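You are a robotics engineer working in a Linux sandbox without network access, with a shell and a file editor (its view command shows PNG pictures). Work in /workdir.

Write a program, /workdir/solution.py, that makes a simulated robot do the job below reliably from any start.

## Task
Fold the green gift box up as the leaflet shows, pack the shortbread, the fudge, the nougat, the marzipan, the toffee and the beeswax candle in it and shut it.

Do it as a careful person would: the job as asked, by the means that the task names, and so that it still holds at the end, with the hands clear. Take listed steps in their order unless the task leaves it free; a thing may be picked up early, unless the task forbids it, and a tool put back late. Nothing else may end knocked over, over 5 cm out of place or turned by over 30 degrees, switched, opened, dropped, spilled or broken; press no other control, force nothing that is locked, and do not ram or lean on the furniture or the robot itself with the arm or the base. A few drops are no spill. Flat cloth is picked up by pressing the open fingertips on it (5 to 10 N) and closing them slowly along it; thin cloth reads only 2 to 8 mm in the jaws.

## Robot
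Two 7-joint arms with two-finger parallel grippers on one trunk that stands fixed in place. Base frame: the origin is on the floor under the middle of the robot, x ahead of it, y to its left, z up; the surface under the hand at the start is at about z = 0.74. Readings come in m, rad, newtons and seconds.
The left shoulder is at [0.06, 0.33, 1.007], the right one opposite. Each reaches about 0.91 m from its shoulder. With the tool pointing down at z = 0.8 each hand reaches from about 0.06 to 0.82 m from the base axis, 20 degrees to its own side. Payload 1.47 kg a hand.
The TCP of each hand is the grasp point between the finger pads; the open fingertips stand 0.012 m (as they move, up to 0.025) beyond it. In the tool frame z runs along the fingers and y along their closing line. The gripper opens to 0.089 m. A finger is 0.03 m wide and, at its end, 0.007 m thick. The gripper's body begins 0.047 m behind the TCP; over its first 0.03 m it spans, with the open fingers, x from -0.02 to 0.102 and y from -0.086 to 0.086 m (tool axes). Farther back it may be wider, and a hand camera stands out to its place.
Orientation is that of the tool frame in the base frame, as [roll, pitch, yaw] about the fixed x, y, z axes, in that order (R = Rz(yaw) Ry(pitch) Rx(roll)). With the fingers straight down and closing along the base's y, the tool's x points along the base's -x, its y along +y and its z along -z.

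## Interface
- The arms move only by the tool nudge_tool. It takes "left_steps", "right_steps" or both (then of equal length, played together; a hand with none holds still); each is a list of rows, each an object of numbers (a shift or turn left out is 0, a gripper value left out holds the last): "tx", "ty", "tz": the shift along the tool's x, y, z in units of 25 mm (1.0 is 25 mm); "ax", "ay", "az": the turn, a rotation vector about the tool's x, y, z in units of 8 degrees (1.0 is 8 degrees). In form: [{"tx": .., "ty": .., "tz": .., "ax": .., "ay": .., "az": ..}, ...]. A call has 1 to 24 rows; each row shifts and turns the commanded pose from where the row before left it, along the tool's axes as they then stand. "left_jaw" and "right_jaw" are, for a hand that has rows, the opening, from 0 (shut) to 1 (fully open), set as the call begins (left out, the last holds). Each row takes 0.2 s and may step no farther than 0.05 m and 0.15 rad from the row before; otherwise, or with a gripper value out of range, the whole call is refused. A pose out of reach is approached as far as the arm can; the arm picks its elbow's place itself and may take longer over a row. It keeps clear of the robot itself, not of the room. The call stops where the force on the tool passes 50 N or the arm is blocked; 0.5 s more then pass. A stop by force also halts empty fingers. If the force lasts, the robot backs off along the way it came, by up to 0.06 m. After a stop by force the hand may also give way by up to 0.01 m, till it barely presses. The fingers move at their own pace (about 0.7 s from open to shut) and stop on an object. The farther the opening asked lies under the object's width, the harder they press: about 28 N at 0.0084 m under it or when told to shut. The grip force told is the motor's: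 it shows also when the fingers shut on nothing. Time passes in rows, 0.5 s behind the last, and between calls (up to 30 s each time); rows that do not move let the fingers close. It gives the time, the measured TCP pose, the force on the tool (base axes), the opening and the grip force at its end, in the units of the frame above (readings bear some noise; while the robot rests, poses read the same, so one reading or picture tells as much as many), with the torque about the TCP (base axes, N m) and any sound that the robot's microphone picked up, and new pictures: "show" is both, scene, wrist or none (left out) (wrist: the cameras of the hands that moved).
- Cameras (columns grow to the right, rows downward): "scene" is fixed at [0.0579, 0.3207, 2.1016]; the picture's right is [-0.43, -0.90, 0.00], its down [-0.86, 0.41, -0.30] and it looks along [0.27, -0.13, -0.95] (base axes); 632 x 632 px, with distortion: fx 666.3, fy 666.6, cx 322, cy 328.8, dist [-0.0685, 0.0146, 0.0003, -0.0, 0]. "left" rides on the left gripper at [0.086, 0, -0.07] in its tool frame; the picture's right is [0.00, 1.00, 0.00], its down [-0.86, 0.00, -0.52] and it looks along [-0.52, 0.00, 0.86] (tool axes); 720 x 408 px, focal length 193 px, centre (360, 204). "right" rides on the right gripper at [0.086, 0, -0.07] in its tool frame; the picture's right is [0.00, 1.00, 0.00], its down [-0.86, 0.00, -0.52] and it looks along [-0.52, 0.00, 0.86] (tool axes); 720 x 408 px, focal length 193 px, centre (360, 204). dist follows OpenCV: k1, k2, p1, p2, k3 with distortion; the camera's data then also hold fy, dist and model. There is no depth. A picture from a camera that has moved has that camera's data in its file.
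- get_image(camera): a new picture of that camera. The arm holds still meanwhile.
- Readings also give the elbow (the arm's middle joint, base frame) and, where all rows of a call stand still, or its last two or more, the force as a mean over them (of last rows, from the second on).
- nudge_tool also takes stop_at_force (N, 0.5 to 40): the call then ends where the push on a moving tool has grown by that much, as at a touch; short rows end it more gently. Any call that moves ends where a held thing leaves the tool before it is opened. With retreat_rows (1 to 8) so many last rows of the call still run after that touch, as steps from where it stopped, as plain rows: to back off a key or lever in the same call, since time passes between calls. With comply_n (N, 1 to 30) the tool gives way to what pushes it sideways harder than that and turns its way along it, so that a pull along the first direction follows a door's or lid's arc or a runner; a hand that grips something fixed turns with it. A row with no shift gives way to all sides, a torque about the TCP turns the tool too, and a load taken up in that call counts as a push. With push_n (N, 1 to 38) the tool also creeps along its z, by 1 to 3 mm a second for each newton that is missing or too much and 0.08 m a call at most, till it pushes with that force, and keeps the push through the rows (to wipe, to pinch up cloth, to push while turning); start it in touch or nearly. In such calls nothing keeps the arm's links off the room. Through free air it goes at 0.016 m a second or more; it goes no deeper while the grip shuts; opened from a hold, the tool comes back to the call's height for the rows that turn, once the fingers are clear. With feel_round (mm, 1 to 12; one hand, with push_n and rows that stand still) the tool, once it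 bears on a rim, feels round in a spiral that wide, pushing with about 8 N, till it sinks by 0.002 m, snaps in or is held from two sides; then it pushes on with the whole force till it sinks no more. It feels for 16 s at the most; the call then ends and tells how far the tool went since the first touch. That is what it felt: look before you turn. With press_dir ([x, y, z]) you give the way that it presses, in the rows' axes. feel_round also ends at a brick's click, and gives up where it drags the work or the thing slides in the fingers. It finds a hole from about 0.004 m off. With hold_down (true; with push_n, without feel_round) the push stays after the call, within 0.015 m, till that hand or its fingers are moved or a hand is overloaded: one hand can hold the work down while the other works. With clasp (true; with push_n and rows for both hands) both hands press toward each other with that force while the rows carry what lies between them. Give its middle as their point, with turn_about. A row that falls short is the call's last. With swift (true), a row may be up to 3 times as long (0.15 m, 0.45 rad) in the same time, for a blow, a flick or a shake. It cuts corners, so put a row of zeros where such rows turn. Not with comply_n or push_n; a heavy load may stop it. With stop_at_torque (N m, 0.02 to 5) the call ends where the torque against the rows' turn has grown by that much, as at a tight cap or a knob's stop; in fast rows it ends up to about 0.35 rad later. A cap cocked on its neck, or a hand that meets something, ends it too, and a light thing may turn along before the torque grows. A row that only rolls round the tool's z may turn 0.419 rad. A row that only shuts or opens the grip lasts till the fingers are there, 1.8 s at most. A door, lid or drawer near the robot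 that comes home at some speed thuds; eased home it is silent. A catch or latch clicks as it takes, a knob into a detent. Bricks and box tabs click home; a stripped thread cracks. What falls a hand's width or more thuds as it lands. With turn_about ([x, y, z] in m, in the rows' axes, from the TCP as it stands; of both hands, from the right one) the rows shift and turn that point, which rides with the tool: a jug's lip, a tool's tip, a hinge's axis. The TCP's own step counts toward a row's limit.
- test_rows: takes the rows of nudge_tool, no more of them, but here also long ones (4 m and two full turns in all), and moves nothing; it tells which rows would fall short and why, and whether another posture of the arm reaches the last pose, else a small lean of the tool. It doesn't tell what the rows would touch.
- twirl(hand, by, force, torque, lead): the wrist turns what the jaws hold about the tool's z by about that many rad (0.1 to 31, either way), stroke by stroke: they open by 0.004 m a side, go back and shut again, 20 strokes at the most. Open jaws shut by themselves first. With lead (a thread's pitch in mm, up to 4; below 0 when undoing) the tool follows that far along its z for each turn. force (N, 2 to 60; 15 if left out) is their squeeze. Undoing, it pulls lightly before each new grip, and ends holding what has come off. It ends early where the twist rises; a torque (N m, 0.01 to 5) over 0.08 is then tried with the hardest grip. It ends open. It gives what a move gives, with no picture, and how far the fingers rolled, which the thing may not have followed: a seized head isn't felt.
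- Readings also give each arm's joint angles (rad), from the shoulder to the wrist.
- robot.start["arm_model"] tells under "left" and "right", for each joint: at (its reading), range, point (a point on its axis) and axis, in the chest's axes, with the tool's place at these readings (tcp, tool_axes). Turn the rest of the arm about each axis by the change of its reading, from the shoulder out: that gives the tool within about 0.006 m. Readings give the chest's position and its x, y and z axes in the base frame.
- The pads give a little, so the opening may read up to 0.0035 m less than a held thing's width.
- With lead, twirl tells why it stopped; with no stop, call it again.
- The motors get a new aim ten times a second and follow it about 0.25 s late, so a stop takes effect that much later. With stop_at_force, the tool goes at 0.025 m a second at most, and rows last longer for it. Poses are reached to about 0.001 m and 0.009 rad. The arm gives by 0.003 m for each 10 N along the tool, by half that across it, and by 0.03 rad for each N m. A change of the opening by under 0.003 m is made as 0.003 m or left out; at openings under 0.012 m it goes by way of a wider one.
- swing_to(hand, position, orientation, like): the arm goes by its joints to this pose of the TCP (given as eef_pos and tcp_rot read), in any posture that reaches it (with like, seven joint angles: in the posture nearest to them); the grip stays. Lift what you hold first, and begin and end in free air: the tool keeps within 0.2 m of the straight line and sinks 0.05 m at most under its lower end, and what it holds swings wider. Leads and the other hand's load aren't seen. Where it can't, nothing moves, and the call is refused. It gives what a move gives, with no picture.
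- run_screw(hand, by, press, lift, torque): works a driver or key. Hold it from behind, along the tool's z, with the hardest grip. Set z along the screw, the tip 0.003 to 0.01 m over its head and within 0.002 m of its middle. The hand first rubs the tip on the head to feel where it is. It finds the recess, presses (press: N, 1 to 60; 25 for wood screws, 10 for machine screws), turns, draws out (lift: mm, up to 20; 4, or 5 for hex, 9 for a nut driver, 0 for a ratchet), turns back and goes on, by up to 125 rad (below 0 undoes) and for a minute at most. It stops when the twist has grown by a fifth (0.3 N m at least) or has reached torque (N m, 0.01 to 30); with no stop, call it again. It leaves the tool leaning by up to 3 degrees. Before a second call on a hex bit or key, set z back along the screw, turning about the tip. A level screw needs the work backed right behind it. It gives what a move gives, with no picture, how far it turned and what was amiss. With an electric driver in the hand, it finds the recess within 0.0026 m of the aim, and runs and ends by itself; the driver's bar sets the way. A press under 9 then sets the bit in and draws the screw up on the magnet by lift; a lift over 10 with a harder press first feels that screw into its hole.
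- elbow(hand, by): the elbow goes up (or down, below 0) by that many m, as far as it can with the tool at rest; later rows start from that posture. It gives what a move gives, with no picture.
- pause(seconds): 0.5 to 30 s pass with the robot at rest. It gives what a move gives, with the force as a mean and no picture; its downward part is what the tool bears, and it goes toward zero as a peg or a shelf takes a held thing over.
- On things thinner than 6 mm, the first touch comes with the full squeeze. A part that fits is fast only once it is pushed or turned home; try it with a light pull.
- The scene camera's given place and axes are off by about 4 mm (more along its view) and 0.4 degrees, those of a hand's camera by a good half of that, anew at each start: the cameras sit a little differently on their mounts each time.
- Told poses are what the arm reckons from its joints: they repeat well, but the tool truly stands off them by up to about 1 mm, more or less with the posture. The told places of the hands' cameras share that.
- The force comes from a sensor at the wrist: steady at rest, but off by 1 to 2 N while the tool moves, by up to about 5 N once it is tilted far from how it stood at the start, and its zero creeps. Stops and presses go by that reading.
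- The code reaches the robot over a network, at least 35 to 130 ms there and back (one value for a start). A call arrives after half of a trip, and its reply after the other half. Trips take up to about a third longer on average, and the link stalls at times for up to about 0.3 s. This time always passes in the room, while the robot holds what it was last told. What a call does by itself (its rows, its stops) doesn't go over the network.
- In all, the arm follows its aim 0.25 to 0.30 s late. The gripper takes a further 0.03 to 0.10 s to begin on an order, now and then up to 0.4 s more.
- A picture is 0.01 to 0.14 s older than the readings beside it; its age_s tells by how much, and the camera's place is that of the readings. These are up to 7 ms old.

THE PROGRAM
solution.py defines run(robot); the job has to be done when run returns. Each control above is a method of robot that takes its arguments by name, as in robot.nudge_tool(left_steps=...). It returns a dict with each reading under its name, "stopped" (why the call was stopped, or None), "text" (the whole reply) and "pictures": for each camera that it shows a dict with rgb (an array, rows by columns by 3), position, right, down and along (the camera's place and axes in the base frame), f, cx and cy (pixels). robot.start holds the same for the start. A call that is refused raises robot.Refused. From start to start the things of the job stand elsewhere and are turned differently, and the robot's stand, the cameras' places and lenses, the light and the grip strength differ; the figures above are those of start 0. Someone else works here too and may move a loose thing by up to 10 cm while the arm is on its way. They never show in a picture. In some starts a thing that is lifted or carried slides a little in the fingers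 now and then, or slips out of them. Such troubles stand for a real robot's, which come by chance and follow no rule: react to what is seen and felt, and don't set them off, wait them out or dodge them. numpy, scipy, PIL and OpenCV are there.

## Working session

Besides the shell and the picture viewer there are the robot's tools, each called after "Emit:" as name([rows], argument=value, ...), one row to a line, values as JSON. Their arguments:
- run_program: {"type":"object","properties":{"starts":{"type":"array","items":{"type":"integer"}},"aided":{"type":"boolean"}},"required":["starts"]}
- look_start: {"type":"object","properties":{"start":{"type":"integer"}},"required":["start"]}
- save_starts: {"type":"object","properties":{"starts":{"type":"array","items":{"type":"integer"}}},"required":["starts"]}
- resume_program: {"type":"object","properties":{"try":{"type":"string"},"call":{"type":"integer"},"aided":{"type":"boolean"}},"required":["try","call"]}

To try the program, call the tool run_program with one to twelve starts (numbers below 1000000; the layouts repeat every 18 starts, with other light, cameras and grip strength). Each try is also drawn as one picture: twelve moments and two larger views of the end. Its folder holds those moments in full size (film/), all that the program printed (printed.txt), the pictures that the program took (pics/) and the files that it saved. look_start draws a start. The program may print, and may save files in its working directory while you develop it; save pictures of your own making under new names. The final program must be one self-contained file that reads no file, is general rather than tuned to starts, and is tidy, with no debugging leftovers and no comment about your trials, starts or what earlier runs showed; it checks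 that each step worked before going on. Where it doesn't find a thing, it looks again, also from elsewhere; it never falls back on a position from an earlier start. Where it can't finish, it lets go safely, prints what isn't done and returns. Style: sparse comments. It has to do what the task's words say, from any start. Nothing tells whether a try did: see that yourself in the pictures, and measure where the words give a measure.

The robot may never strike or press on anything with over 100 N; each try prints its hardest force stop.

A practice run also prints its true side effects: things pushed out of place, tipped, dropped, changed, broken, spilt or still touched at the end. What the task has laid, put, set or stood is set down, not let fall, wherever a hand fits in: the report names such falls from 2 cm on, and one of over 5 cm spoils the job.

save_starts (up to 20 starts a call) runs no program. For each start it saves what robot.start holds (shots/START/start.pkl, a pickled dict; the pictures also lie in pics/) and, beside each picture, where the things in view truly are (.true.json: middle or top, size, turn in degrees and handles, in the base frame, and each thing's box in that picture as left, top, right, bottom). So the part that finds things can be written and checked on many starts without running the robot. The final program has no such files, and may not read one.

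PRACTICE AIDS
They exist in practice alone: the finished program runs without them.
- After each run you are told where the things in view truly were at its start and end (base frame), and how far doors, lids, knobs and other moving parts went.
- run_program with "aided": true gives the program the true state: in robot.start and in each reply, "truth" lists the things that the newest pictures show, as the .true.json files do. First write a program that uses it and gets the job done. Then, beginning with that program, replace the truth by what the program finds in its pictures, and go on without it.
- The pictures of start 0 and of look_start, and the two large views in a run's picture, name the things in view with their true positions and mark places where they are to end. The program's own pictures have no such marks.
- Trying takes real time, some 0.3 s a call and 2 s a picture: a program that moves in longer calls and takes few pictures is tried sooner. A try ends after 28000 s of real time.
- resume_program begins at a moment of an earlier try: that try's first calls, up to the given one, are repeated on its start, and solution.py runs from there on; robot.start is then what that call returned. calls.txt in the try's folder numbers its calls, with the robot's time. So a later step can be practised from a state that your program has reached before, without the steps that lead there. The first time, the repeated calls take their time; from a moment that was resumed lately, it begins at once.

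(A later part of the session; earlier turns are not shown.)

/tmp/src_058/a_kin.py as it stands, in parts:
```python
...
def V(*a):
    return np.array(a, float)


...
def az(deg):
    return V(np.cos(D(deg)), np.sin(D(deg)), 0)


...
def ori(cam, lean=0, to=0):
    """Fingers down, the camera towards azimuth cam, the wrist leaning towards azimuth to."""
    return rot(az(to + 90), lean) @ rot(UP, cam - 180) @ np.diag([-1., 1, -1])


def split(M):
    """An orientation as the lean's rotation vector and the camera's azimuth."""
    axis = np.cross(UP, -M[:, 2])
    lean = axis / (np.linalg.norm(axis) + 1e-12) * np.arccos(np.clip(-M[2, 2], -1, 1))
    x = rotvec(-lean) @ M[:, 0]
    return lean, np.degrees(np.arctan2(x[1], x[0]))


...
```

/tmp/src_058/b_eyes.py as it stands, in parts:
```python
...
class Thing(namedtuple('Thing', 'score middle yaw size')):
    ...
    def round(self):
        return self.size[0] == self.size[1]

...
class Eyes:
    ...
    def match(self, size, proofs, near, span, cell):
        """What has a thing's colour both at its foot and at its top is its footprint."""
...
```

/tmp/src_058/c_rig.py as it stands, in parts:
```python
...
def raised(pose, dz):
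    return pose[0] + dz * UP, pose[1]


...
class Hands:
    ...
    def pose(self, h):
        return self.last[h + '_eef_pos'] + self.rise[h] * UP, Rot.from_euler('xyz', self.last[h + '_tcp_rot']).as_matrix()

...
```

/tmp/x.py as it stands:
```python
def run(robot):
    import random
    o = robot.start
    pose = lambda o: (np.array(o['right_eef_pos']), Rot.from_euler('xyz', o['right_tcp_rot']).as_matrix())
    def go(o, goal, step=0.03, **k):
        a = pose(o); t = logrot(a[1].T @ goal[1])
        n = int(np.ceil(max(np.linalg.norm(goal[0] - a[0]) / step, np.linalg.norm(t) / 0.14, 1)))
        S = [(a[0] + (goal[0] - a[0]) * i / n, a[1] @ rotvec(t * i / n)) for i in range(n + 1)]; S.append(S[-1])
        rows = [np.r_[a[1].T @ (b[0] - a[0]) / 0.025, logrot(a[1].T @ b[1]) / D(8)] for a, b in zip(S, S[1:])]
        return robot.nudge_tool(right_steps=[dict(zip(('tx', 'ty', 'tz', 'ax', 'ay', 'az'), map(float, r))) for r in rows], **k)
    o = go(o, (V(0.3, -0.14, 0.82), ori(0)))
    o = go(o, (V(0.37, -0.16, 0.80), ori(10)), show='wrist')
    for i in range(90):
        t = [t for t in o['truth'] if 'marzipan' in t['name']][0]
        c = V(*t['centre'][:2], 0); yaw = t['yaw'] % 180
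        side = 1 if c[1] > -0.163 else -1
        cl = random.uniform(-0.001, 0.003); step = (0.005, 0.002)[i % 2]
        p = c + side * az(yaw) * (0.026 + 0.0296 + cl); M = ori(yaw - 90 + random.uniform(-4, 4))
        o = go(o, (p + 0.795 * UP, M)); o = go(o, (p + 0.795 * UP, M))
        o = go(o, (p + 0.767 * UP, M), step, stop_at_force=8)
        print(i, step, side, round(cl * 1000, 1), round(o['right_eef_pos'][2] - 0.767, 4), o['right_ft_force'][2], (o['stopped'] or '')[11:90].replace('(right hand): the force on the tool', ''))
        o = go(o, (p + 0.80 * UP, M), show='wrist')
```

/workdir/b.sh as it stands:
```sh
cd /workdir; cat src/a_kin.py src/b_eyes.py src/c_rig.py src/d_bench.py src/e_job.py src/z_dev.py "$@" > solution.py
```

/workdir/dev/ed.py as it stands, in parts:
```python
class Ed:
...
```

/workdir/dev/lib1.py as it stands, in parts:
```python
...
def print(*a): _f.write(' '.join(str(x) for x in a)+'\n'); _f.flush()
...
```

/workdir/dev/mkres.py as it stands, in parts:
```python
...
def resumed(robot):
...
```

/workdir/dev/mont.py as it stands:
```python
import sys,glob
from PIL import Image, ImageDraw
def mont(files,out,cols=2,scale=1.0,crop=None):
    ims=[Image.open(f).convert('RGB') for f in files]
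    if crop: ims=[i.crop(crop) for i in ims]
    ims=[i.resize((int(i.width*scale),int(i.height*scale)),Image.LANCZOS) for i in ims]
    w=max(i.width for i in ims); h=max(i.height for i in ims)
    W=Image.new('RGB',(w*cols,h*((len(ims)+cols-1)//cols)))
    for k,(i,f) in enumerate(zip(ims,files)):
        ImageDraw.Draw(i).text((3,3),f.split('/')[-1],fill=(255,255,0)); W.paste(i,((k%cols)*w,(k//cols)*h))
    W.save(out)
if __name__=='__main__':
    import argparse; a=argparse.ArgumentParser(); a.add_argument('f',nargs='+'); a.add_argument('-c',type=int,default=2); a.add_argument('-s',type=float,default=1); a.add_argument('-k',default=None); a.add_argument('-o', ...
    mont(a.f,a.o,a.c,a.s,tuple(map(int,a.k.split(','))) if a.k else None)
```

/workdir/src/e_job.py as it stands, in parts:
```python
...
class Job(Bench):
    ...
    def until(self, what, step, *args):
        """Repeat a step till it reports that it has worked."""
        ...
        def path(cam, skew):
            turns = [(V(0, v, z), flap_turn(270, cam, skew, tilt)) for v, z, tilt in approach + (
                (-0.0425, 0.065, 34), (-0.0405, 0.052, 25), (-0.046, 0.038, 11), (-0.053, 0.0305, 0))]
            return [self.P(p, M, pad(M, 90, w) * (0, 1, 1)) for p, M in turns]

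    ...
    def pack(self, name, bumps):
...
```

```bash
cd /workdir; python - <<'E'
s=open('/tmp/x.py').read()
s=s.replace("range(90)","range(56)").replace("side = 1 if c[1] > -0.163 else -1","side = 1")
s=s.replace("cl = random.uniform(-0.001, 0.003); step = (0.005, 0.002)[i % 2]","cl = 0.0095 - 0.00025 * i if i < 32 else 0.005 - 0.00025 * (i - 32); step = 0.005")
s=s.replace("M = ori(yaw - 90 + random.uniform(-4, 4))","M = ori(yaw - 90)\n        if i >= 32: p = c - az(yaw - 90) * (0.014 + 0.015 + cl) + 0.024 * az(yaw)")
s=s.replace("print(i, step, side,","print(i, np.round(c[:2], 4), round(((V(*o['right_eef_pos']) - c) @ az(yaw) - 0.026 - o['right_gripper_width'] / 2 if i < 32 else -(V(*o['right_eef_pos']) - c) @ az(yaw - 90) - 0.014) * 1000, 1),")
open('/tmp/x2.py','w').write(s)
E
cat src/a_kin.py /tmp/x2.py > solution.py
```

```text
(no output)
```

Emit:
resume_program(try="059_start201", call=333, aided=true)

```text
start 201: the program ran to its end; ended at 845 s after 226 calls; force stops 1, the hardest at 50 N; side effects: none; picture: runs/068_start201/film.png
truly, at the start (base frame, m): green gift box middle [0.421, 0.12, 0.741], turned 6.0 degrees; shortbread middle [0.309, -0.157, 0.75], turned 174.0 degrees; green gift box inside top [0.421, 0.122, 0.743], turned 6.0 degrees; fudge middle [0.313, -0.075, 0.75], turned -84.0 degrees; nougat middle [0.259, -0.07, 0.75], turned -96.0 degrees; marzipan middle [0.376, -0.163, 0.749], turned 100.0 degrees; toffee middle [0.414, -0.238, 0.749], turned -97.0 degrees; beeswax candle middle [0.287, -0.229, 0.75], turned 101.0 degrees; orange flat plug middle [0.403, -0.343, 0.745], turned -95.0 degrees; orange round plug middle [0.4, -0.389, 0.746], turned -95.0 degrees; green gift box right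 side middle [0.541, 0.132, 0.741], turned to 0.0 degrees (shut 90.0, open 0.0); green gift box front wall middle [0.431, 0.02, 0.741], turned to -0.0 degrees (shut 90.0, open 0.0); green gift box back wall middle [0.411, 0.221, 0.741], turned to -0.0 degrees (shut 90.0, open 0.0); brushroll leaflet middle [0.652, -0.2, 0.873], turned 85.0 degrees; green gift box wall top middle [0.434, -0.007, 0.741], turned to -0.0 degrees (shut 90.0, open 0.0); orange charging lead middle [0.303, -0.358, 0.742]
truly, at the end (base frame, m): green gift box middle [0.413, 0.07, 0.742], turned 8.0 degrees; shortbread middle [0.245, -0.134, 0.75], turned 173.0 degrees; fudge middle [0.313, -0.075, 0.75], turned -84.0 degrees; nougat middle [0.259, -0.07, 0.75], turned -96.0 degrees; marzipan middle [0.381, -0.161, 0.749], turned 99.0 degrees; toffee middle [0.414, -0.238, 0.749], turned -97.0 degrees; beeswax candle middle [0.287, -0.229, 0.75], turned 101.0 degrees; green gift box wall top middle [0.424, -0.003, 0.79], turned to 87.2 degrees (shut 90.0, open 0.0); green gift box front wall middle [0.424, -0.006, 0.766], turned to 89.4 degrees (shut 90.0, open 0.0); green gift box inner wall middle [0.423, 0.001, 0.766], turned to 92.0 degrees (shut 90.0, open 0.0); green gift box left side middle [0.317, 0.056, 0.766], turned to 89.2 degrees (shut 90.0, open 0.0); orange flat plug middle [0.403, -0.343, 0.745], turned -95.0 degrees; orange charging lead middle [0.303, -0.358, 0.742]; green gift box lid flap middle [0.381, 0.296, 0.877], turned to 53.8 degrees (shut 90.0, open 0.0); orange round plug middle [0.4, -0.389, 0.746], turned -95.0 degrees; green gift box right side middle [0.509, 0.084, 0.766], turned to 89.2 degrees (shut 90.0, open 0.0)
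truly, parts that move: green gift box right side turns from 90 (shut) to 0 (open) degrees: 0 at the start, 0 to 89.2 on the way, 89.2 at the end; green gift box front wall turns from 90 (shut) to 0 (open) degrees: -0 at the start, -0 to 89.4 on the way, 89.4 at the end; green gift box back wall turns from 90 (shut) to 0 (open) degrees: -0 at the start, -0 to 37.3 on the way, 37.3 at the end; green gift box wall top turns from 90 (shut) to 0 (open) degrees: -0 at the start, -0 to 87.2 on the way, 87.2 at the end; green gift box left side turns from 90 (shut) to 0 (open) degrees: 89.2 at the start, 89.2 to 89.2 on the way, 89.2 at the end; green gift box inner wall turns from 90 (shut) to 0 (open) degrees: 92 at the start, 92 to 92 on the way, 92 at the end; green gift box lid flap turns from 90 (shut) to 0 (open) degrees: 53.8 at the start, 53.8 to 53.8 on the way, 53.8 at the end; green gift box lid turns from 90 (shut) to 0 (open) degrees: -0.2 at the start, -0.2 to -0.2 on the way, -0.2 at the end
s was asked; the 
16 [ 0.377 -0.165] 12.8 5.5 0.0078 1.4 row 7  changed by as much as was asked; the 
17 [ 0.377 -0.165] 12.8 5.2 0.0078 1.9 row 7  changed by as much as was asked; the 
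18 [ 0.377 -0.164] 12.7 5.0 0.0077 1.1 row 7  changed by as much as was asked; the 
19 [ 0.377 -0.164] 12.2 4.8 0.0075 1.3 row 7  changed by as much as was asked; the 
20 [ 0.378 -0.163] 12.1 4.5 0.0077 1.4 row 7  changed by as much as was asked; the 
21 [ 0.378 -0.163] 11.4 4.2 0.0076 1.3 row 7  changed by as much as was asked; the 
22 [ 0.378 -0.163] 11.8 4.0 0.0082 1.8 row 7  changed by as much as was asked; the 
23 [ 0.378 -0.163] 10.4 3.8 0.0076 1.7 row 7  changed by as much as was asked; the 
24 [ 0.378 -0.163] 11.0 3.5 0.0076 0.8 row 7  changed by as much as was asked; the 
25 [ 0.378 -0.163] 10.1 3.2 0.0078 1.2 row 7  changed by as much as was asked; the 
26 [ 0.378 -0.162] 10.2 3.0 0.0079 1.1 row 7  changed by as much as was asked; the 
27 [ 0.378 -0.162] 10.2 2.8 0.0078 2.2 row 7  changed by as much as was asked; the 
28 [ 0.378 -0.162] 11.0 2.5 0.0078 2.0 row 7  changed by as much as was asked; the 
29 [ 0.379 -0.162] 9.7 2.2 0.0075 1.7 row 7  changed by as much as was asked; the 
30 [ 0.379 -0.162] 9.2 2.0 0.0081 1.8 row 7  changed by as much as was asked; the 
31 [ 0.379 -0.161] 8.1 1.7 0.0076 1.9 row 7  changed by as much as was asked; the 
32 [ 0.379 -0.161] 20.8 5.0 -0.0003 0.2 
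33 [ 0.379 -0.161] 20.2 4.8 -0.0005 0.3 
34 [ 0.379 -0.161] 19.8 4.5 -0.0005 0.2 
35 [ 0.379 -0.161] 19.4 4.2 -0.0005 0.2 
36 [ 0.379 -0.161] 19.6 4.0 0.0001 0.2 
37 [ 0.379 -0.161] 19.3 3.8 0.0 0.2 
38 [ 0.379 -0.161] 18.8 3.5 0.0009 0.3 
39 [ 0.379 -0.161] 18.0 3.3 0.0003 0.3 
40 [ 0.379 -0.161] 18.3 3.0 0.0005 0.2 
41 [ 0.379 -0.161] 18.0 2.8 0.0006 0.3 
42 [ 0.379 -0.161] 17.6 2.5 -0.0001 0.4 
43 [ 0.379 -0.161] 17.1 2.3 -0.0001 0.4 
44 [ 0.379 -0.161] 17.0 2.0 0.0001 0.1 
45 [ 0.379 -0.161] 17.5 1.7 -0.0001 0.5 
46 [ 0.379 -0.161] 15.9 1.5 0.0008 0.3 
47 [ 0.379 -0.161] 16.1 1.3 0.0002 0.3 
48 [ 0.379 -0.161] 15.9 1.0 -0.0007 0.3 
49 [ 0.379 -0.161] 15.2 0.7 0.0002 0.2 
50 [ 0.379 -0.161] 14.9 0.5 0.0001 0.4 
51 [ 0.379 -0.161] 14.9 0.3 0.0 0.4 
52 [ 0.379 -0.161] 14.1 0.0 0.0151 0.2 row 5  changed by as much as was asked; the 
53 [ 0.38  -0.161] 14.0 -0.3 0.0158 0.5 row 5  changed by as much as was asked; the 
54 [ 0.38  -0.161] 14.1 -0.5 0.0152 0.4 row 5  changed by as much as was asked; the 
55 [ 0.381 -0.161] 13.9 -0.7 0.0155 0.4 row 5  changed by as much as was asked; the
```

```bash
cd /workdir; head -17 runs/068_start201/printed.txt | cut -c1-80; grep -n "passed" runs/068_start201/printed.txt; python dev/mont.py $(ls runs/068_start201/film/* | sed -n '3p') $(ls runs/066_start201/pics/*right.png | tail -1) -c 2 -s 1.6
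```

```text
0 [ 0.376 -0.163] 16.5 9.5 0.0003 0.7 
1 [ 0.376 -0.163] 16.5 9.2 0.0 0.4 
2 [ 0.376 -0.163] 15.6 9.0 0.0009 0.4 
3 [ 0.376 -0.163] 16.1 8.7 -0.0002 0.5 
4 [ 0.376 -0.163] 16.0 8.5 0.0002 0.4 
5 [ 0.376 -0.163] 14.7 8.2 0.0006 0.4 
6 [ 0.376 -0.163] 14.4 8.0 -0.0002 0.3 
7 [ 0.376 -0.163] 13.8 7.8 -0.001 0.5 
8 [ 0.376 -0.164] 13.7 7.5 0.001 0.3 
9 [ 0.376 -0.165] 14.1 7.2 -0.0005 0.5 
10 [ 0.376 -0.165] 14.4 7.0 -0.0006 0.4 
11 [ 0.376 -0.165] 13.6 6.8 0.0076 0.6 row 6  passed its limit at 50 N (the read
12 [ 0.376 -0.165] 13.5 6.5 -0.0001 0.4 
13 [ 0.376 -0.166] 13.5 6.2 0.0077 2.2 row 7  changed by as much as was asked; t
14 [ 0.377 -0.166] 13.2 6.0 0.0079 2.0 row 7  changed by as much as was asked; t
15 [ 0.377 -0.165] 12.7 5.8 0.0078 1.0 row 7  changed by as much as was asked; t
16 [ 0.377 -0.165] 12.8 5.5 0.0078 1.4 row 7  changed by as much as was asked; t
12:11 [ 0.376 -0.165] 13.6 6.8 0.0076 0.6 row 6  passed its limit at 50 N (the reading
```

View /workdir/pics/m.png

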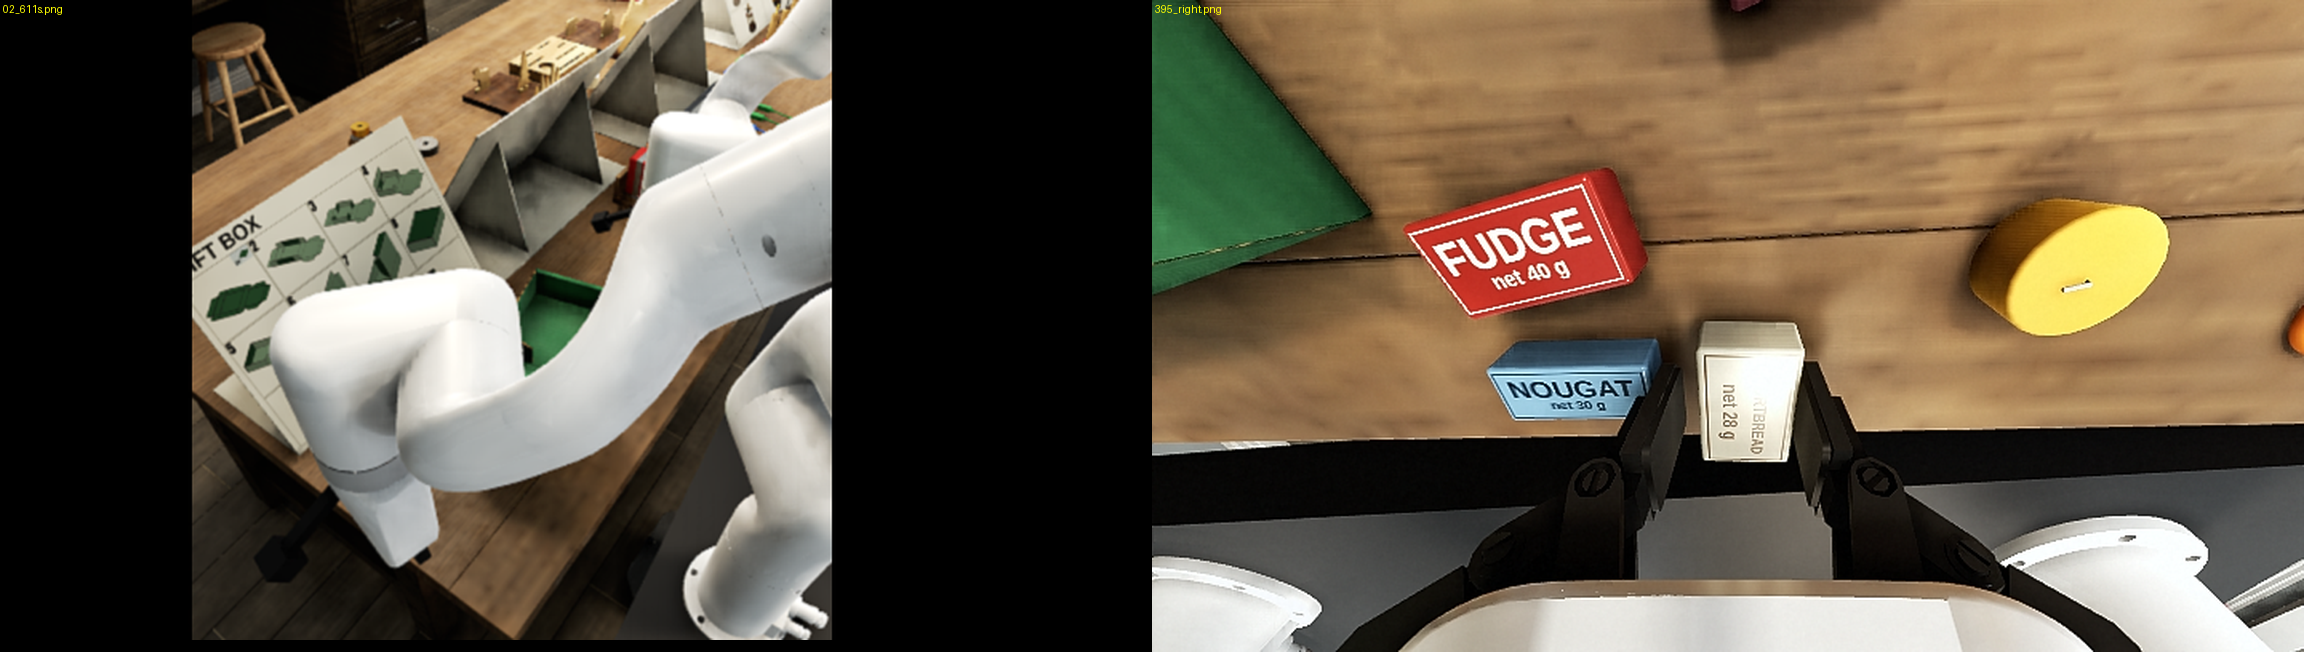

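```bash
cd /workdir; cat > /tmp/st.py <<'E'
import glob,re,sys,numpy as np
np.set_printoptions(precision=1,suppress=True,linewidth=220)
S={}
for r in sys.argv[1:]:
  for f in sorted(glob.glob(f'runs/{r}_*/log.txt')):
    name=None; where={}; st=''
    for l in open(f):
        if l.startswith('STEP packing'): name=l.split("'")[1].split()[-1]
        m=re.match(r'#\d+ spot1 (\w+) (\S+) local \[(.*?)\]',l)
        if m and float(m[2])>.42: where[m[1]]=np.array(m[3].split(),float)
        if 'stopped:' in l: st=l.split()[4]
        m=re.match(r'#\d+ set (\S+) (\S+) t=\S+ (\w) p=\[(.*?)\]',l)
        if m:
            p=np.array(m[4].split(),float); w=float(m[1])*1000
            nb={'toffee':('marzipan',14),'candle':('marzipan',14),'fudge':('shortbread',18),'nougat':('fudge',15)}.get(name)
            c=abs(where[nb[0]][0]-p[0])-nb[1]-w/2-14 if nb and nb[0] in where and w<46 else np.nan
            S.setdefault(name,[]).append([*p,w,c])
            if p[2]>10: print(f,name,p,w,c,st)
for n,a in S.items():
    a=np.array(a); print(n,len(a),'mean',np.nanmean(a,0),'sd',np.nanstd(a,0),'lengthwise',(a[:,3]>46).sum(),'clear',np.sort(a[:,4])[:12])
E
python -W ignore /tmp/st.py 058 060; echo; python -W ignore /tmp/st.py 054 055 056 057
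```

```text
runs/058_start125/log.txt marzipan [  1.7 -29.6  10.9] 29.3 nan 
runs/058_start126/log.txt shortbread [-51.   17.8  10.8] 37.6 nan 
runs/058_start126/log.txt nougat [52.  26.7 11.3] 25.3 8.149999999999999 
runs/058_start126/log.txt marzipan [  1.6 -30.4  12. ] 28.0 nan 
runs/058_start130/log.txt nougat [51.4 27.3 10.2] 25.3 8.649999999999999 6
runs/058_start131/log.txt nougat [52.9 26.8 14.6] 25.1 10.249999999999996 9
runs/058_start131/log.txt candle [ 52.8 -32.   10.6] 38.1 4.349999999999998 9
runs/058_start132/log.txt fudge [ 2.5 33.7 10.4] 28.8 7.100000000000001 
runs/058_start132/log.txt marzipan [  2.5 -29.   13.4] 52.0 nan 9
runs/058_start135/log.txt candle [ 53.1 -31.5  11. ] 38.0 2.700000000000003 
runs/058_start137/log.txt toffee [-50.9 -33.   11. ] 42.0 3.3999999999999986 7
runs/058_start143/log.txt marzipan [  1.3 -28.9  11.3] 28.8 nan 9
runs/058_start143/log.txt toffee [-49.4 -31.1  12.3] 42.8 0.29999999999999716 9
runs/060_start201/log.txt marzipan [  2.2 -30.8  11.6] 28.1 nan 9
runs/060_start202/log.txt fudge [ 0.9 33.3 10.3] 29.3 7.149999999999999 
runs/060_start205/log.txt fudge [ 1.9 32.3 11. ] 29.3 7.350000000000001 
runs/060_start205/log.txt marzipan [  0.8 -30.2  13.3] 28.1 nan 9
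runs/060_start211/log.txt nougat [51.6 16.3 11.3] 25.1 10.45 6
runs/060_start211/log.txt marzipan [  2.6 -29.8  11.7] 28.1 nan 6
runs/060_start211/log.txt candle [ 53.5 -32.1  14.2] 37.3 3.8500000000000014 9
shortbread 16 mean [-51.9  28.1   6.7  37.6   nan] sd [0.7 3.7 1.7 5.7 nan] lengthwise 1 clear [nan nan nan nan nan nan nan nan nan nan nan nan]
fudge 16 mean [ 1.2 33.2  7.5 42.2  7.7] sd [ 4.7  3.6  2.8 13.1  1.3] lengthwise 8 clear [ 5.4  7.1  7.1  7.4  8.1  8.2  8.5 10.1  nan  nan  nan  nan]
nougat 16 mean [51.  27.6  8.5 35.2  9.4] sd [ 4.8  4.5  2.4 14.7  0.8] lengthwise 5 clear [ 8.1  8.6  8.6  8.7  9.2  9.3  9.4  9.5 10.2 10.4 10.8  nan]
marzipan 16 mean [  1.9 -31.1   8.9  29.8   nan] sd [0.7 3.3 3.1 5.8 nan] lengthwise 1 clear [nan nan nan nan nan nan nan nan nan nan nan nan]
toffee 16 mean [-50.1 -31.9   7.6  42.6   2.4] sd [0.5 2.6 2.2 0.3 0.9] lengthwise 0 clear [0.3 1.1 1.6 2.  2.1 2.1 2.2 2.4 2.4 2.5 2.8 3.2]
candle 16 mean [ 53.2 -31.8   7.1  37.3   4.9] sd [0.4 2.1 2.8 0.3 0.9] lengthwise 0 clear [2.7 3.9 4.1 4.3 4.5 4.5 4.7 5.1 5.2 5.2 5.3 5.6]

runs/056_start102/log.txt marzipan [  1.6 -39.9  11.4] 28.8 nan 
runs/056_start102/log.txt toffee [-50.1 -31.3  11.3] 41.9 0.9499999999999993 
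runs/056_start102/log.txt candle [ 52.7 -36.   11. ] 37.6 6.100000000000005 
runs/056_start103/log.txt nougat [52.3 31.3 12.4] 25.6 8.899999999999995 
runs/056_start104/log.txt shortbread [-49.8  30.2  10.3] 59.5 nan 
runs/056_start104/log.txt fudge [ 1.7 33.7 10.1] 55.7 nan 8
runs/056_start105/log.txt nougat [52.  20.3 10.2] 25.3 9.25 
runs/056_start107/log.txt marzipan [  2.4 -29.1  10.2] 29.7 nan 8
runs/056_start107/log.txt toffee [-49.9 -31.   10.1] 42.3 1.9500000000000028 8
runs/056_start107/log.txt candle [ 52.9 -31.2  14. ] 37.199999999999996 5.099999999999998 7
runs/056_start91/log.txt nougat [52.3 29.8 11.4] 25.2 9.699999999999996 8
runs/056_start92/log.txt nougat [52.2 30.2 13.5] 25.2 9.700000000000003 8
runs/056_start93/log.txt marzipan [  2.2 -28.4  11.2] 28.1 nan 
runs/056_start93/log.txt toffee [-48.7 -31.   19.8] 42.5 0.5500000000000043 7
runs/056_start94/log.txt toffee [-51.  -31.2  10.5] 42.8 2.8999999999999986 
runs/057_start120/log.txt marzipan [  1.7 -40.5  10.2] 29.2 nan 8
runs/057_start120/log.txt toffee [-50.6 -30.8  10.3] 42.5 1.6499999999999986 8
runs/057_start120/log.txt candle [ 52.4 -35.5  10.3] 37.699999999999996 5.2500000000000036 8
runs/057_start123/log.txt fudge [ 2.3 34.2 11. ] 30.5 7.049999999999997 
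runs/057_start123/log.txt toffee [-50.1 -30.8  10.1] 42.5 2.25 8
runs/057_start123/log.txt candle [ 52.2 -24.6  15.9] 37.199999999999996 4.200000000000006 8
runs/057_start124/log.txt candle [ 53.5 -30.8  11.1] 38.1 4.150000000000002 8
runs/057_start125/log.txt nougat [43.  31.3 26.4] 56.4 nan 5
runs/057_start125/log.txt marzipan [  1.6 -31.5  10.5] 29.3 nan 8
runs/057_start129/log.txt fudge [ 2.3 34.4 10.3] 30.700000000000003 8.049999999999997 8
runs/057_start129/log.txt nougat [52.1 42.  10.8] 25.2 9.399999999999999 8
runs/057_start129/log.txt marzipan [  1.9 -28.2  12. ] 28.1 nan 8
runs/057_start129/log.txt toffee [-49.3 -28.9  10.2] 42.3 0.14999999999999858 8
runs/057_start136/log.txt toffee [-50.9 -31.3  10.7] 42.2 4.299999999999997 2
runs/057_start143/log.txt nougat [42.8 32.1 24.1] 56.800000000000004 nan 6
runs/057_start143/log.txt marzipan [  2.1 -29.5  13.4] 28.400000000000002 nan 8
shortbread 24 mean [-51.6  29.    7.8  42.9   nan] sd [ 0.6  3.4  1.8 10.8  nan] lengthwise 7 clear [nan nan nan nan nan nan nan nan nan nan nan nan]
fudge 24 mean [ 1.5 33.3  6.9 40.2  7.3] sd [ 2.2  3.   3.  12.6  0.8] lengthwise 10 clear [6.  6.3 6.4 6.6 7.  7.  7.1 7.4 7.6 7.8 8.  8.2]
nougat 24 mean [50.8 31.7  9.8 29.2  8.6] sd [ 3.   4.8  5.2 10.3  1.1] lengthwise 3 clear [6.3 7.2 7.3 7.3 7.6 7.9 8.  8.4 8.5 8.8 8.9 9. ]
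marzipan 24 mean [  2.  -29.5   7.5  28.2   nan] sd [0.5 4.7 2.5 0.5 nan] lengthwise 0 clear [nan nan nan nan nan nan nan nan nan nan nan nan]
toffee 24 mean [-50.  -31.2   8.5  42.5   2.1] sd [0.6 1.7 3.3 0.3 1.2] lengthwise 0 clear [-0.   0.1  0.6  0.9  1.   1.3  1.3  1.5  1.6  1.8  1.9  2. ]
candle 24 mean [ 52.9 -30.    8.3  37.3   4.9] sd [0.5 3.1 2.8 0.3 1.1] lengthwise 0 clear [2.4 2.8 3.2 4.1 4.1 4.2 4.2 4.7 4.8 4.8 4.9 5. ]
```

```bash
cd /workdir; cat dev/ed.py; python - <<'E'
import sys; sys.path.insert(0,'dev')
from ed import Ed
with Ed('c_rig') as e:
    e.r("np.interp(behind, (0, 0.03, 0.045, 0.07), (0.007, 0.01, 0.021, 0.055 - 0.13 * w))","np.interp(behind, (0.005, 0.007, 0.03, 0.045, 0.07), (0.007, 0.014, 0.014, 0.021, 0.055 - 0.13 * w))")
with Ed('e_job') as e:
    e.r("'marzipan': (0.002, -0.03), 'toffee': (-0.05, -0.032), 'beeswax candle': (0.053, -0.032)","'marzipan': (0.003, -0.03), 'toffee': (-0.0505, -0.032), 'beeswax candle': (0.0535, -0.032)")
    e.r("(max(0, 0.011 - gap) / 0.009) ** 2","(max(0, 0.012 - gap) / 0.011) ** 2")
E
export OMP_NUM_THREADS=1; sh b.sh; cat dev/fake.py | head -90
```

```text
class Ed:
    def __init__(s,f): s.p='/workdir/src/'+f+'.py'; s.s=open(s.p).read()
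    def __enter__(s): return s
    def __exit__(s,t,*a):
        if t is None: open(s.p,'w').write(s.s)
    def r(s,a,b,n=1):
        assert s.s.count(a)>=1 and (n!=1 or s.s.count(a)==1),(s.s.count(a),a); s.s=s.s.replace(a,b)
    def cut(s,a,b,new=''):
        assert s.s.count(a)==1,(s.s.count(a),a); i=s.s.index(a); j=s.s.index(b,i+1) if b else len(s.s); s.s=s.s[:i]+new+s.s[j:]
import sys,os,re; sys.path.insert(0,'/workdir/dev')
import numpy as np, kin3 as K, vis
from scipy.spatial.transform import Rotation as Rot
class Fake:
    dry=True
    class Refused(Exception): pass
    def __init__(s,i):
        st=vis.start(i); s.arm={h:K.Arm(st,h) for h in('left','right')}
        s.q={h:np.array(st[h+'_joint angles']) for h in s.arm}; s.w={h:0.0888 for h in s.arm}
        s.cmd={h:(np.array(st[h+'_eef_pos']),Rot.from_euler('xyz',st[h+'_tcp_rot']).as_matrix()) for h in s.arm}
        s.T=vis.truth(i); s.start=st; s.t=0; s.push={}; s.gap=1; s.bad=[]; s.n=0; s.pics=0; s.trail=[]
    def reply(s):
        o=dict(clock=round(s.t,1),stopped=None,text='clock click',pictures={}); s.n+=1; s.trail.append(np.r_[s.q['right'],s.cmd['right'][0]])
        for h in s.arm:
            p,M=s.cmd[h]; w=s.w[h]
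            o.update({h+'_eef_pos':p,h+'_tcp_rot':Rot.from_matrix(M).as_euler('xyz'),h+'_joint angles':s.q[h],h+'_gripper_width':w,h+'_ft_force':np.zeros(3)+s.push.get(h,0),h+'_torque':np.zeros(3),h+'_finger_force':20})
        return o
    def nudge_tool(s,**a):
        H=[h for h in s.arm if h+'_steps' in a]; n=len(a[H[0]+'_steps']); assert 1<=n<=24
        for h in H:
            if h+'_jaw' in a: s.w[h]=a[h+'_jaw']*0.0888
        s.push={H[0]:-s.cmd[H[0]][1]@np.array(a['press_dir'])*a['push_n']} if 'press_dir' in a else {}
        for k in range(n):
            for h in H:
                r=a[h+'_steps'][k]; p,M=s.cmd[h]; t=np.array([r[x] for x in('tx','ty','tz')])*0.025; v=np.radians([8*r[x] for x in('ax','ay','az')])
                assert np.linalg.norm(t)<=0.0501 and (np.linalg.norm(v)<=0.1501 or np.linalg.norm(v[:2])<1e-6 and abs(v[2])<0.419)
                s.cmd[h]=(p+M@t,M@K.rotvec(v)); q=s.arm[h].ik(s.cmd[h],s.q[h])
                if q is None or s.arm[h].slack(q)<-0.02: s.bad.append(s.step()+':'+h[0]+'reach'); open('log.txt2','a').write(f'{s.n} {k} {q} {s.cmd[h][0]}\n')
                if q is not None: s.q[h]=q
            g=K.segment_gaps(*[s.arm[h].capsules(s.q[h],s.w[h]) for h in s.arm]).min(); s.gap=min(s.gap,g)
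            if g<0.004: s.bad.append(s.step()+':gap')
        s.t+=0.2*n+0.7; return s.reply()
    def step(s):
        m=re.findall(r'STEP (.*?) \(',open('log.txt').read()); return ''.join(w[0] for w in m[-1].split())+str(len(m)) if m else 'survey'
    def swing_to(s,hand,position,orientation,like):
        s.cmd[hand]=(np.array(position),Rot.from_euler('xyz',orientation).as_matrix()); s.q[hand]=np.array(like); s.t+=5; return s.reply()
    def pause(s,seconds): s.t+=seconds; return s.reply()
    def get_image(s,camera): s.pics+=1; return dict(pictures={camera:s.start['pictures'][camera]})
def load(f):
    G={}; exec(compile(open('/workdir/solution.py').read(),'/workdir/solution.py','exec'),G)
    B=G['Bench']
    def hold(j,h,spot,M,force):
        j.g.move({h:[j.stance(spot,M)[1]]}); j.held=h,spot,M; f.t+=3
    def ft(j,names,views):
        for n in names: j.things[n]=G['Thing'](1,np.r_[f.T[n]['centre'][:2],.74],f.T[n]['yaw']*(f.T[n]['size'][0]>.05),G['THINGS'][n])
    def spot(j,n,v,e,gap,span=0): j.things[n]=e; return True
    G['View'].clear=lambda v,P:np.ones(P.shape[:2],bool)
    def see(j,*a): f.pics+=2
    G["Eyes"].track=lambda e,s,*a:s
    B.hold=hold; B.find_things=ft; B.see=see; G['Job'].spot=spot; G['Eyes'].fits=lambda *a:True
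    return G
def one(i):
    d=f'/tmp/dry/{i}'; os.makedirs(d,exist_ok=True); os.chdir(d)
    f=Fake(i); G=load(f); import time; t=time.process_time()
    G['print']=lambda *a:None; G['run'](f)
    log=open('log.txt').read(); out=''
    for l in log.split('\n'):
        if l.startswith('STEP'): out+='|'
        m=re.match(r'arrange (\w+) score (\S+) cost (\S+) \S+ moves (\d)',l)
        if m: out+=m[1][0].upper()+('' if float(m[2])>=.7 else m[2][1:])+('' if float(m[3])<.15 else '/'+m[3].lstrip('0'))
        if l.startswith('berth'): v=[float(x) for x in re.findall(r'-?\d+\.\d*',l)]; out+=f'({v[0]+v[3]:.2f},{v[1]+v[4]:.2f},{v[2]+v[5]:.0f})'.replace('0.','.')
        if l.startswith('FAILED'): out+=' '+l
    return f"{i} t={f.t:.0f} n={f.n}+{f.pics} cpu={time.process_time()-t:.0f} gap={f.gap:.3f} {out} {sorted(set(f.bad))}"
if __name__=='__main__':
    from multiprocessing import Pool
    with Pool(2) as p:
        for r in p.imap(one,[int(x) for x in sys.argv[1:]] or range(18)): print(r,flush=True)
```

```bash
cd /workdir; python - <<'E'
import sys; sys.path.insert(0,'dev')
from ed import Ed
with Ed('e_job') as e:
    e.r("""                bumps.append(M[:, 1])
                return False
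""","""                bumps.append(M[:, 1])
                # A thing that is hemmed in is taken with the very tips of the fingers, which are thinner.
                if len(bumps) < 3 or g.pose(h)[0][2] > p[2] + 0.01:
                    return False
""")
E
export OMP_NUM_THREADS=1; sh b.sh; timeout 570 python dev/fake.py | awk -F'|' '{printf "%s ", substr($1,1,38); for(i=NF-6;i<=NF;i++) printf "|%s", $i; print ""}'
```

```text
0 t=743 n=307+147 cpu=25 gap=0.020 LRL |RR/.18R/.19R|RRRR|RRR/.35R|RRRR|RRRR|RRRRR|LLR []
1 t=688 n=298+145 cpu=23 gap=0.017 LRL |RRR/.15R|RRRR|RRRR|RRRR|RRRR|RR/.22RRR|LLR []
2 t=752 n=303+141 cpu=27 gap=0.017 LRL |RRRR|RRRR|RRRR|RRRR|RRRR|RRRRR|LLR []
3 t=721 n=303+145 cpu=34 gap=0.008 LRL |RRRR|RRRR|RRRR|RRRR|RRRR|RRRRR|LLR []
4 t=741 n=307+145 cpu=36 gap=0.015 LRL |RRRR|RRR/.26R|RRRR|RRRR|RRRR|RRRRR|LLR []
5 t=677 n=296+147 cpu=27 gap=0.016 LR/ |RRRR|RRR/.19R|RR/.34R/.32R|RRR/.25R|RRRR|RR/.47R/.34RR|LLR []
6 t=735 n=307+147 cpu=24 gap=0.019 LRL |RRR/.16R|RRRR|RRRR|RRRR|RRRR|RRRRR|LLR []
7 t=749 n=309+145 cpu=27 gap=0.016 LRL |RRR/.15R|RRRR|RRRR|RRRR|RR/.18R/.35R|RRRRR|LLR []
8 t=695 n=297+143 cpu=26 gap=0.016 LRL |RRRR|RRRR|RR/.22RR|RRRR|RRRR|RRRRR|LLR []
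9 t=699 n=298+147 cpu=28 gap=0.016 LRL |RRRR|RRRR|RRRR|RR/.22RR|RRRR|RR/.38R/.17RR|LLR []
10 t=727 n=305+145 cpu=28 gap=0.012 LR |RRRR|RRRR|RRR/.15R|RRRR|RR/.22RR|RRR.35/.23RR|LLR []
11 t=683 n=297+147 cpu=23 gap=0.020 LR |RRRR|RRRR|RRRR|RRRR|RR/.22RR|RR/.18RRR|LLR []
12 t=689 n=295+143 cpu=26 gap=0.016 LR |RRRR|RR/.22R/.20R|RRR/.16R|RR/.18RR|RRRR|RRRRR|LLR []
13 t=722 n=305+147 cpu=25 gap=0.017 LR |RRRR|RRRR|RRR/.22R|RRRR|RRRR|RR/.22RRR|LLR []
14 t=696 n=299+145 cpu=25 gap=0.016 LR |RRR/.42R|RRRR|RRRR|RRRR|RRRR|RR/.18R/.15RR|LLR []
15 t=718 n=299+143 cpu=29 gap=0.006 LR |RRR/.17R|RRRR|RRR/.15R|RRRR|RRRR|RR/.22R/.22RR|LLR []
16 t=715 n=302+147 cpu=24 gap=0.021 LR |RRRR|RR/.22R/.17R|RRRR|RRRR|RR/.18R/.19R|RRRRR|LLR []
17 t=729 n=301+145 cpu=95 gap=0.016 LR |RRRRR/.49R|RRRR|RR/.18RR|RRR/.46R|RRR/.26R|RRR/.30RR|LLR []
```

```bash
cd /workdir; grep -n "see ('base', 'back wall')" runs/060_start201/log.txt | tail -1 | cut -c1-60; python dev/mkres.py 060_start201:315; cat > /tmp/t.py <<'E'


def run(robot):
    j = resumed(robot)
    j.until('packing the shortbread', j.pack, 'shortbread', [])
    # hemmed in: put the marzipan 10 mm beside the fudge and insist on that grasp
    slot, fudge = j.slot, j.things['fudge']
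    j.slot = lambda n: j.things[n]._replace(middle=fudge.middle - 0.0395 * az(fudge.yaw + 90) * np.sign(az(fudge.yaw + 90)[0]) * -1, yaw=fudge.yaw)
    entry = j.entry
    j.entry = lambda place: [raised(place, 0.062), raised(place, 0.028)]
    j.pack('marzipan', [])
    j.slot, j.entry = slot, entry
    j.until('packing the fudge', j.pack, 'fudge', [az(fudge.yaw)] * 9)
    print(open('log.txt').read())
E
sh b.sh /tmp/res.py /tmp/t.py
```

```text
199:#314 see ('base', 'back wall') t=511.9 agree=[105.  10.]
```

Emit:
resume_program(try="059_start201", call=328)

```text
start 201: the program ran to its end; ended at 653 s after 62 calls; force stops 0; side effects: none; picture: runs/069_start201/film.png
truly, at the start (base frame, m): green gift box middle [0.421, 0.12, 0.741], turned 6.0 degrees; shortbread middle [0.309, -0.157, 0.75], turned 174.0 degrees; green gift box inside top [0.421, 0.122, 0.743], turned 6.0 degrees; fudge middle [0.313, -0.075, 0.75], turned -84.0 degrees; nougat middle [0.259, -0.07, 0.75], turned -96.0 degrees; marzipan middle [0.376, -0.163, 0.749], turned 100.0 degrees; toffee middle [0.414, -0.238, 0.749], turned -97.0 degrees; beeswax candle middle [0.287, -0.229, 0.75], turned 101.0 degrees; orange flat plug middle [0.403, -0.343, 0.745], turned -95.0 degrees; orange round plug middle [0.4, -0.389, 0.746], turned -95.0 degrees; green gift box right side middle [0.541, 0.132, 0.741], turned to 0.0 degrees (shut 90.0, open 0.0); green gift box front wall middle [0.431, 0.02, 0.741], turned to -0.0 degrees (shut 90.0, open 0.0); green gift box back wall middle [0.411, 0.221, 0.741], turned to -0.0 degrees (shut 90.0, open 0.0); brushroll leaflet middle [0.652, -0.2, 0.873], turned 85.0 degrees; green gift box wall top middle [0.434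, -0.007, 0.741], turned to -0.0 degrees (shut 90.0, open 0.0); orange charging lead middle [0.303, -0.358, 0.742]
truly, at the end (base frame, m): green gift box middle [0.413, 0.07, 0.741], turned 8.0 degrees; shortbread middle [0.358, 0.091, 0.753], turned 98.0 degrees; green gift box inside top [0.413, 0.072, 0.743], turned 8.0 degrees; fudge middle [0.411, 0.101, 0.753], turned -82.0 degrees; nougat middle [0.259, -0.07, 0.75], turned -96.0 degrees; marzipan middle [0.352, -0.069, 0.749], turned 96.0 degrees; green gift box back wall middle [0.4, 0.165, 0.756], turned to 37.3 degrees (shut 90.0, open 0.0); green gift box right back ear middle [0.472, 0.153, 0.766], turned to 89.1 degrees (shut 90.0, open 0.0); green gift box left back ear middle [0.334, 0.134, 0.766], turned to 86.4 degrees (shut 90.0, open 0.0); green gift box lid middle [0.389, 0.24, 0.814], turned to -0.2 degrees (shut 90.0, open 0.0); green gift box right side middle [0.509, 0.084, 0.766], turned to 89.2 degrees (shut 90.0, open 0.0); green gift box wall top middle [0.424, -0.003, 0.79], turned to 87.2 degrees (shut 90.0, open 0.0); green gift box left side middle [0.317, 0.056, 0.766], turned to 89.2 degrees (shut 90.0, open 0.0); green gift box right lid wing middle [0.48, 0.245, 0.83], turned to 94.0 degrees (shut 90.0, open 0.0); green gift box inner wall middle [0.423, 0.001, 0.766], turned to 92.0 degrees (shut 90.0, open 0.0); green gift box left lid wing middle [0.301, 0.219, 0.83], turned to 94.4 degrees (shut 90.0, open 0.0)
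truly, parts that move: green gift box right side turns from 90 (shut) to 0 (open) degrees: 0 at the start, 0 to 89.2 on the way, 89.2 at the end; green gift box front wall turns from 90 (shut) to 0 (open) degrees: -0 at the start, -0 to 90.5 on the way, 89.4 at the end; green gift box back wall turns from 90 (shut) to 0 (open) degrees: -0 at the start, -0.1 to 89.6 on the way, 37.3 at the end; green gift box wall top turns from 90 (shut) to 0 (open) degrees: -0 at the start, -0 to 87.8 on the way, 87.2 at the end; green gift box inner wall turns from 90 (shut) to 0 (open) degrees: 94.6 at the start, 92 to 96.4 on the way, 92 at the end; green gift box left side turns from 90 (shut) to 0 (open) degrees: 89 at the start, 89 to 89.2 on the way, 89.2 at the end; green gift box left back ear turns from 90 (shut) to 0 (open) degrees: 88 at the start, 86.4 to 89.6 on the way, 86.4 at the end; green gift box right back ear turns from 90 (shut) to 0 (open) degrees: 90.2 at the start, 89.1 to 90.2 on the way, 89.1 at the end
 fwg=97
#334 set 0.0596 21.5 t=578.3 r p=[-52.   29.5   9.7] F=[-0.4  0.2  0.8]  
#337 spot1 shortbread 0.93 local [-52.1  27.    3. ] 98.0
arrange right score 1.00 cost 0.04 0 moves 1 -143.0
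arrange right score 1.00 cost 0.04 0 moves 1 -143.0
#341 spot2 fudge 0.84 local [-122.4 -129.4    0. ] 96.0
#341 spot2 nougat 0.87 local [-175.9 -115.4    0. ] 84.0
#341 spot2 marzipan 0.75 local [ -73.  -225.7    0. ] 100.0
#341 spot2 toffee 0.75 local [ -45.5 -305.6    0. ] 0
#341 spot2 candle 0.90 local [-170.6 -276.9    0. ] 0
arrange right score 1.00 cost 0.49 0 moves 1 2.0
#343 spot1 marzipan 0.68 local [ -71.2 -227.     0. ] 100.0
#345 spot1 marzipan 0.71 local [ -72.2 -226.8    0. ] 100.0
#347 grip 0.052 0.052 20.9 t=602.8 r p=[ -72.3 -226.1    4.2] F=[ 0.1 -0.  -0.1]  
arrange right score 1.00 cost 0.00 0 moves 1 -2.0
#351 see () t=606.1 agree=[71. 15.] d=[ 0.6 -0.1  0.1] base=0 fw=90 wt=88 iw=92 bw=40 tuck=51 ns=90 nfe=90 nbe=87 nwg=99 fs=90 ffe=90 fbe=90 fwg=98
#353 set 0.052 20.8 t=610.2 r p=[ -83.2 -129.5    4.2] F=[ 0.1 -0.   0. ]  
#356 spot1 marzipan 0.56 local [ -83.2 -130.2    0. ] 96.0
STEP packing the fudge ('fudge',)
arrange right score 1.00 cost 0.00 0 moves 1 -174.0
arrange right score 1.00 cost 0.00 0 moves 1 -174.0
#361 spot2 fudge 0.67 local [-122.5 -128.2    0. ] 96.0
#361 spot2 nougat 0.83 local [-176.1 -115.     0. ] 84.0
#361 spot2 marzipan 0.71 local [ -83.2 -129.     0. ] 96.0
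#361 spot2 toffee 0.71 local [ -46.9 -304.4    0. ] 0
#361 spot2 candle 0.82 local [-171.3 -277.6    0. ] 0
arrange right score 1.00 cost 3.25 0 moves 1 -93.0
#364 spot1 fudge 0.75 local [-123.8 -130.     0. ] 96.0
#366 spot1 fudge 0.70 local [-123.8 -130.     0. ] 98.0
   | stops so far: 1, the hardest at 50 N
   stopped: stopped in row 7 (right hand): the force on the tool changed by as much as was asked; the commanded pose now lies on the row's line, as far along as t
#368 grip 0.03 0.0292 8.1 t=640.1 r p=[-123.1 -117.4   13.1] F=[ 0.3 -0.2  2.7]  
arrange right score 1.00 cost 0.00 0 moves 1 -90.0
#372 see () t=643.6 agree=[48. 14.] d=[-1.7 -1.2 -0.3] base=1 fw=90 wt=88 iw=92 bw=40 tuck=51 ns=90 nfe=90 nbe=87 nwg=99 fs=90 ffe=90 fbe=90 fwg=98
   | stops so far: 1, the hardest at 50 N
   stopped: stopped in row 9 (right hand): the force on the tool changed by as much as was asked; the commanded pose now lies on the row's line, as far along as t
#374 set 0.0292 8.2 t=649.5 r p=[ 2.4 42.7 16.2] F=[0.2 0.2 0.7]  
#377 spot1 fudge 0.89 local [ 1.7 31.   3. ] 98.0
```

```bash
cd /workdir; for f in runs/04[4-9]*/log.txt runs/05*/log.txt runs/060*/log.txt; do awk -v f=${f:5:13} '/^STEP/{s=$0} /^#[0-9]+ [a-z]/{l=$2; if($2=="hold"){match($0,/F=.*/); hf=substr($0,RSTART,22)}} /passed its limit at|blocked/{match($0,/limit at [0-9]+/); n=substr($0,RSTART+9,RLENGTH-9); print f, substr(s,6,24), "after", l, substr($0,24,19), n, hf}' $f; done; ls runs/04[4-9]*/log.txt runs/05*/log.txt runs/060*/log.txt | wc -l
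```

```text
046_start56/l folding the near side (' after over row 9 (left hand):  50 F=[-2.3 -1.3 31.3]  
046_start56/l folding the near side (' after over row 9 (left hand):  50 F=[-1.5  1.2 29.9]  
046_start65/l creasing the back wall ( after bear row 17 (left hand): 70 F=[ 1.3  0.7 29.7]  fb
052_start64/l folding the far side ('f after in row 4 (right hand): 50 F=[ 1.6  0.9 30.3]  
052_start64/l locking the front wall ( after w row 8 (left hand):  50 F=[-0.8  3.  23.1]  fb
052_start74/l folding the near side (' after in row 3 (left hand):  50 F=[-0.5  0.8 30.3]  
052_start74/l locking the front wall ( after w row 6 (left hand):  50 F=[-0.5  3.1 23.5]  fb
052_start75/l locking the front wall ( after w row 4 (left hand):  50 F=[-0.2  2.2 24.4]  fb
052_start89/l creasing the inner wall  after in row 4 (left hand):  50 F=[-1.6 -0.2 30.9]  
052_start89/l creasing the inner wall  after in row 4 (left hand):  50 F=[-1.7 -0.1 31. ]  
052_start89/l locking the front wall ( after w row 5 (left hand):  50 F=[-0.2  2.1 23. ]  fb
056_start110/ folding the far side ('f after in row 4 (right hand): 50 F=[ 0.7  1.1 29.4]  
056_start110/ creasing the inner wall  after see row 5 (left hand):  54 F=[-3.5 -1.8 25.9]  fb
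056_start92/l folding the near side (' after in row 3 (left hand):  50 F=[-0.8 -0.9 30.5]  
056_start92/l creasing the inner wall  after in row 4 (left hand):  50 F=[-3.   0.2 30.7]  
057_start124/ creasing the inner wall  after see row 2 (right hand): 72 F=[-0.2 -0.3 30.1]  
057_start136/ locking the front wall ( after w row 7 (left hand):  50 F=[-0.3  1.7 23.3]  fb
060_start211/ folding the near side (' after in row 4 (left hand):  50 F=[-0.8  1.3 31.6]  
060_start211/ folding the near side (' after over row 10 (left hand): 50 F=[ 3.8  1.9 27.7]  
74
```

```bash
cd /workdir; sh b.sh
```

```text
(no output)
```

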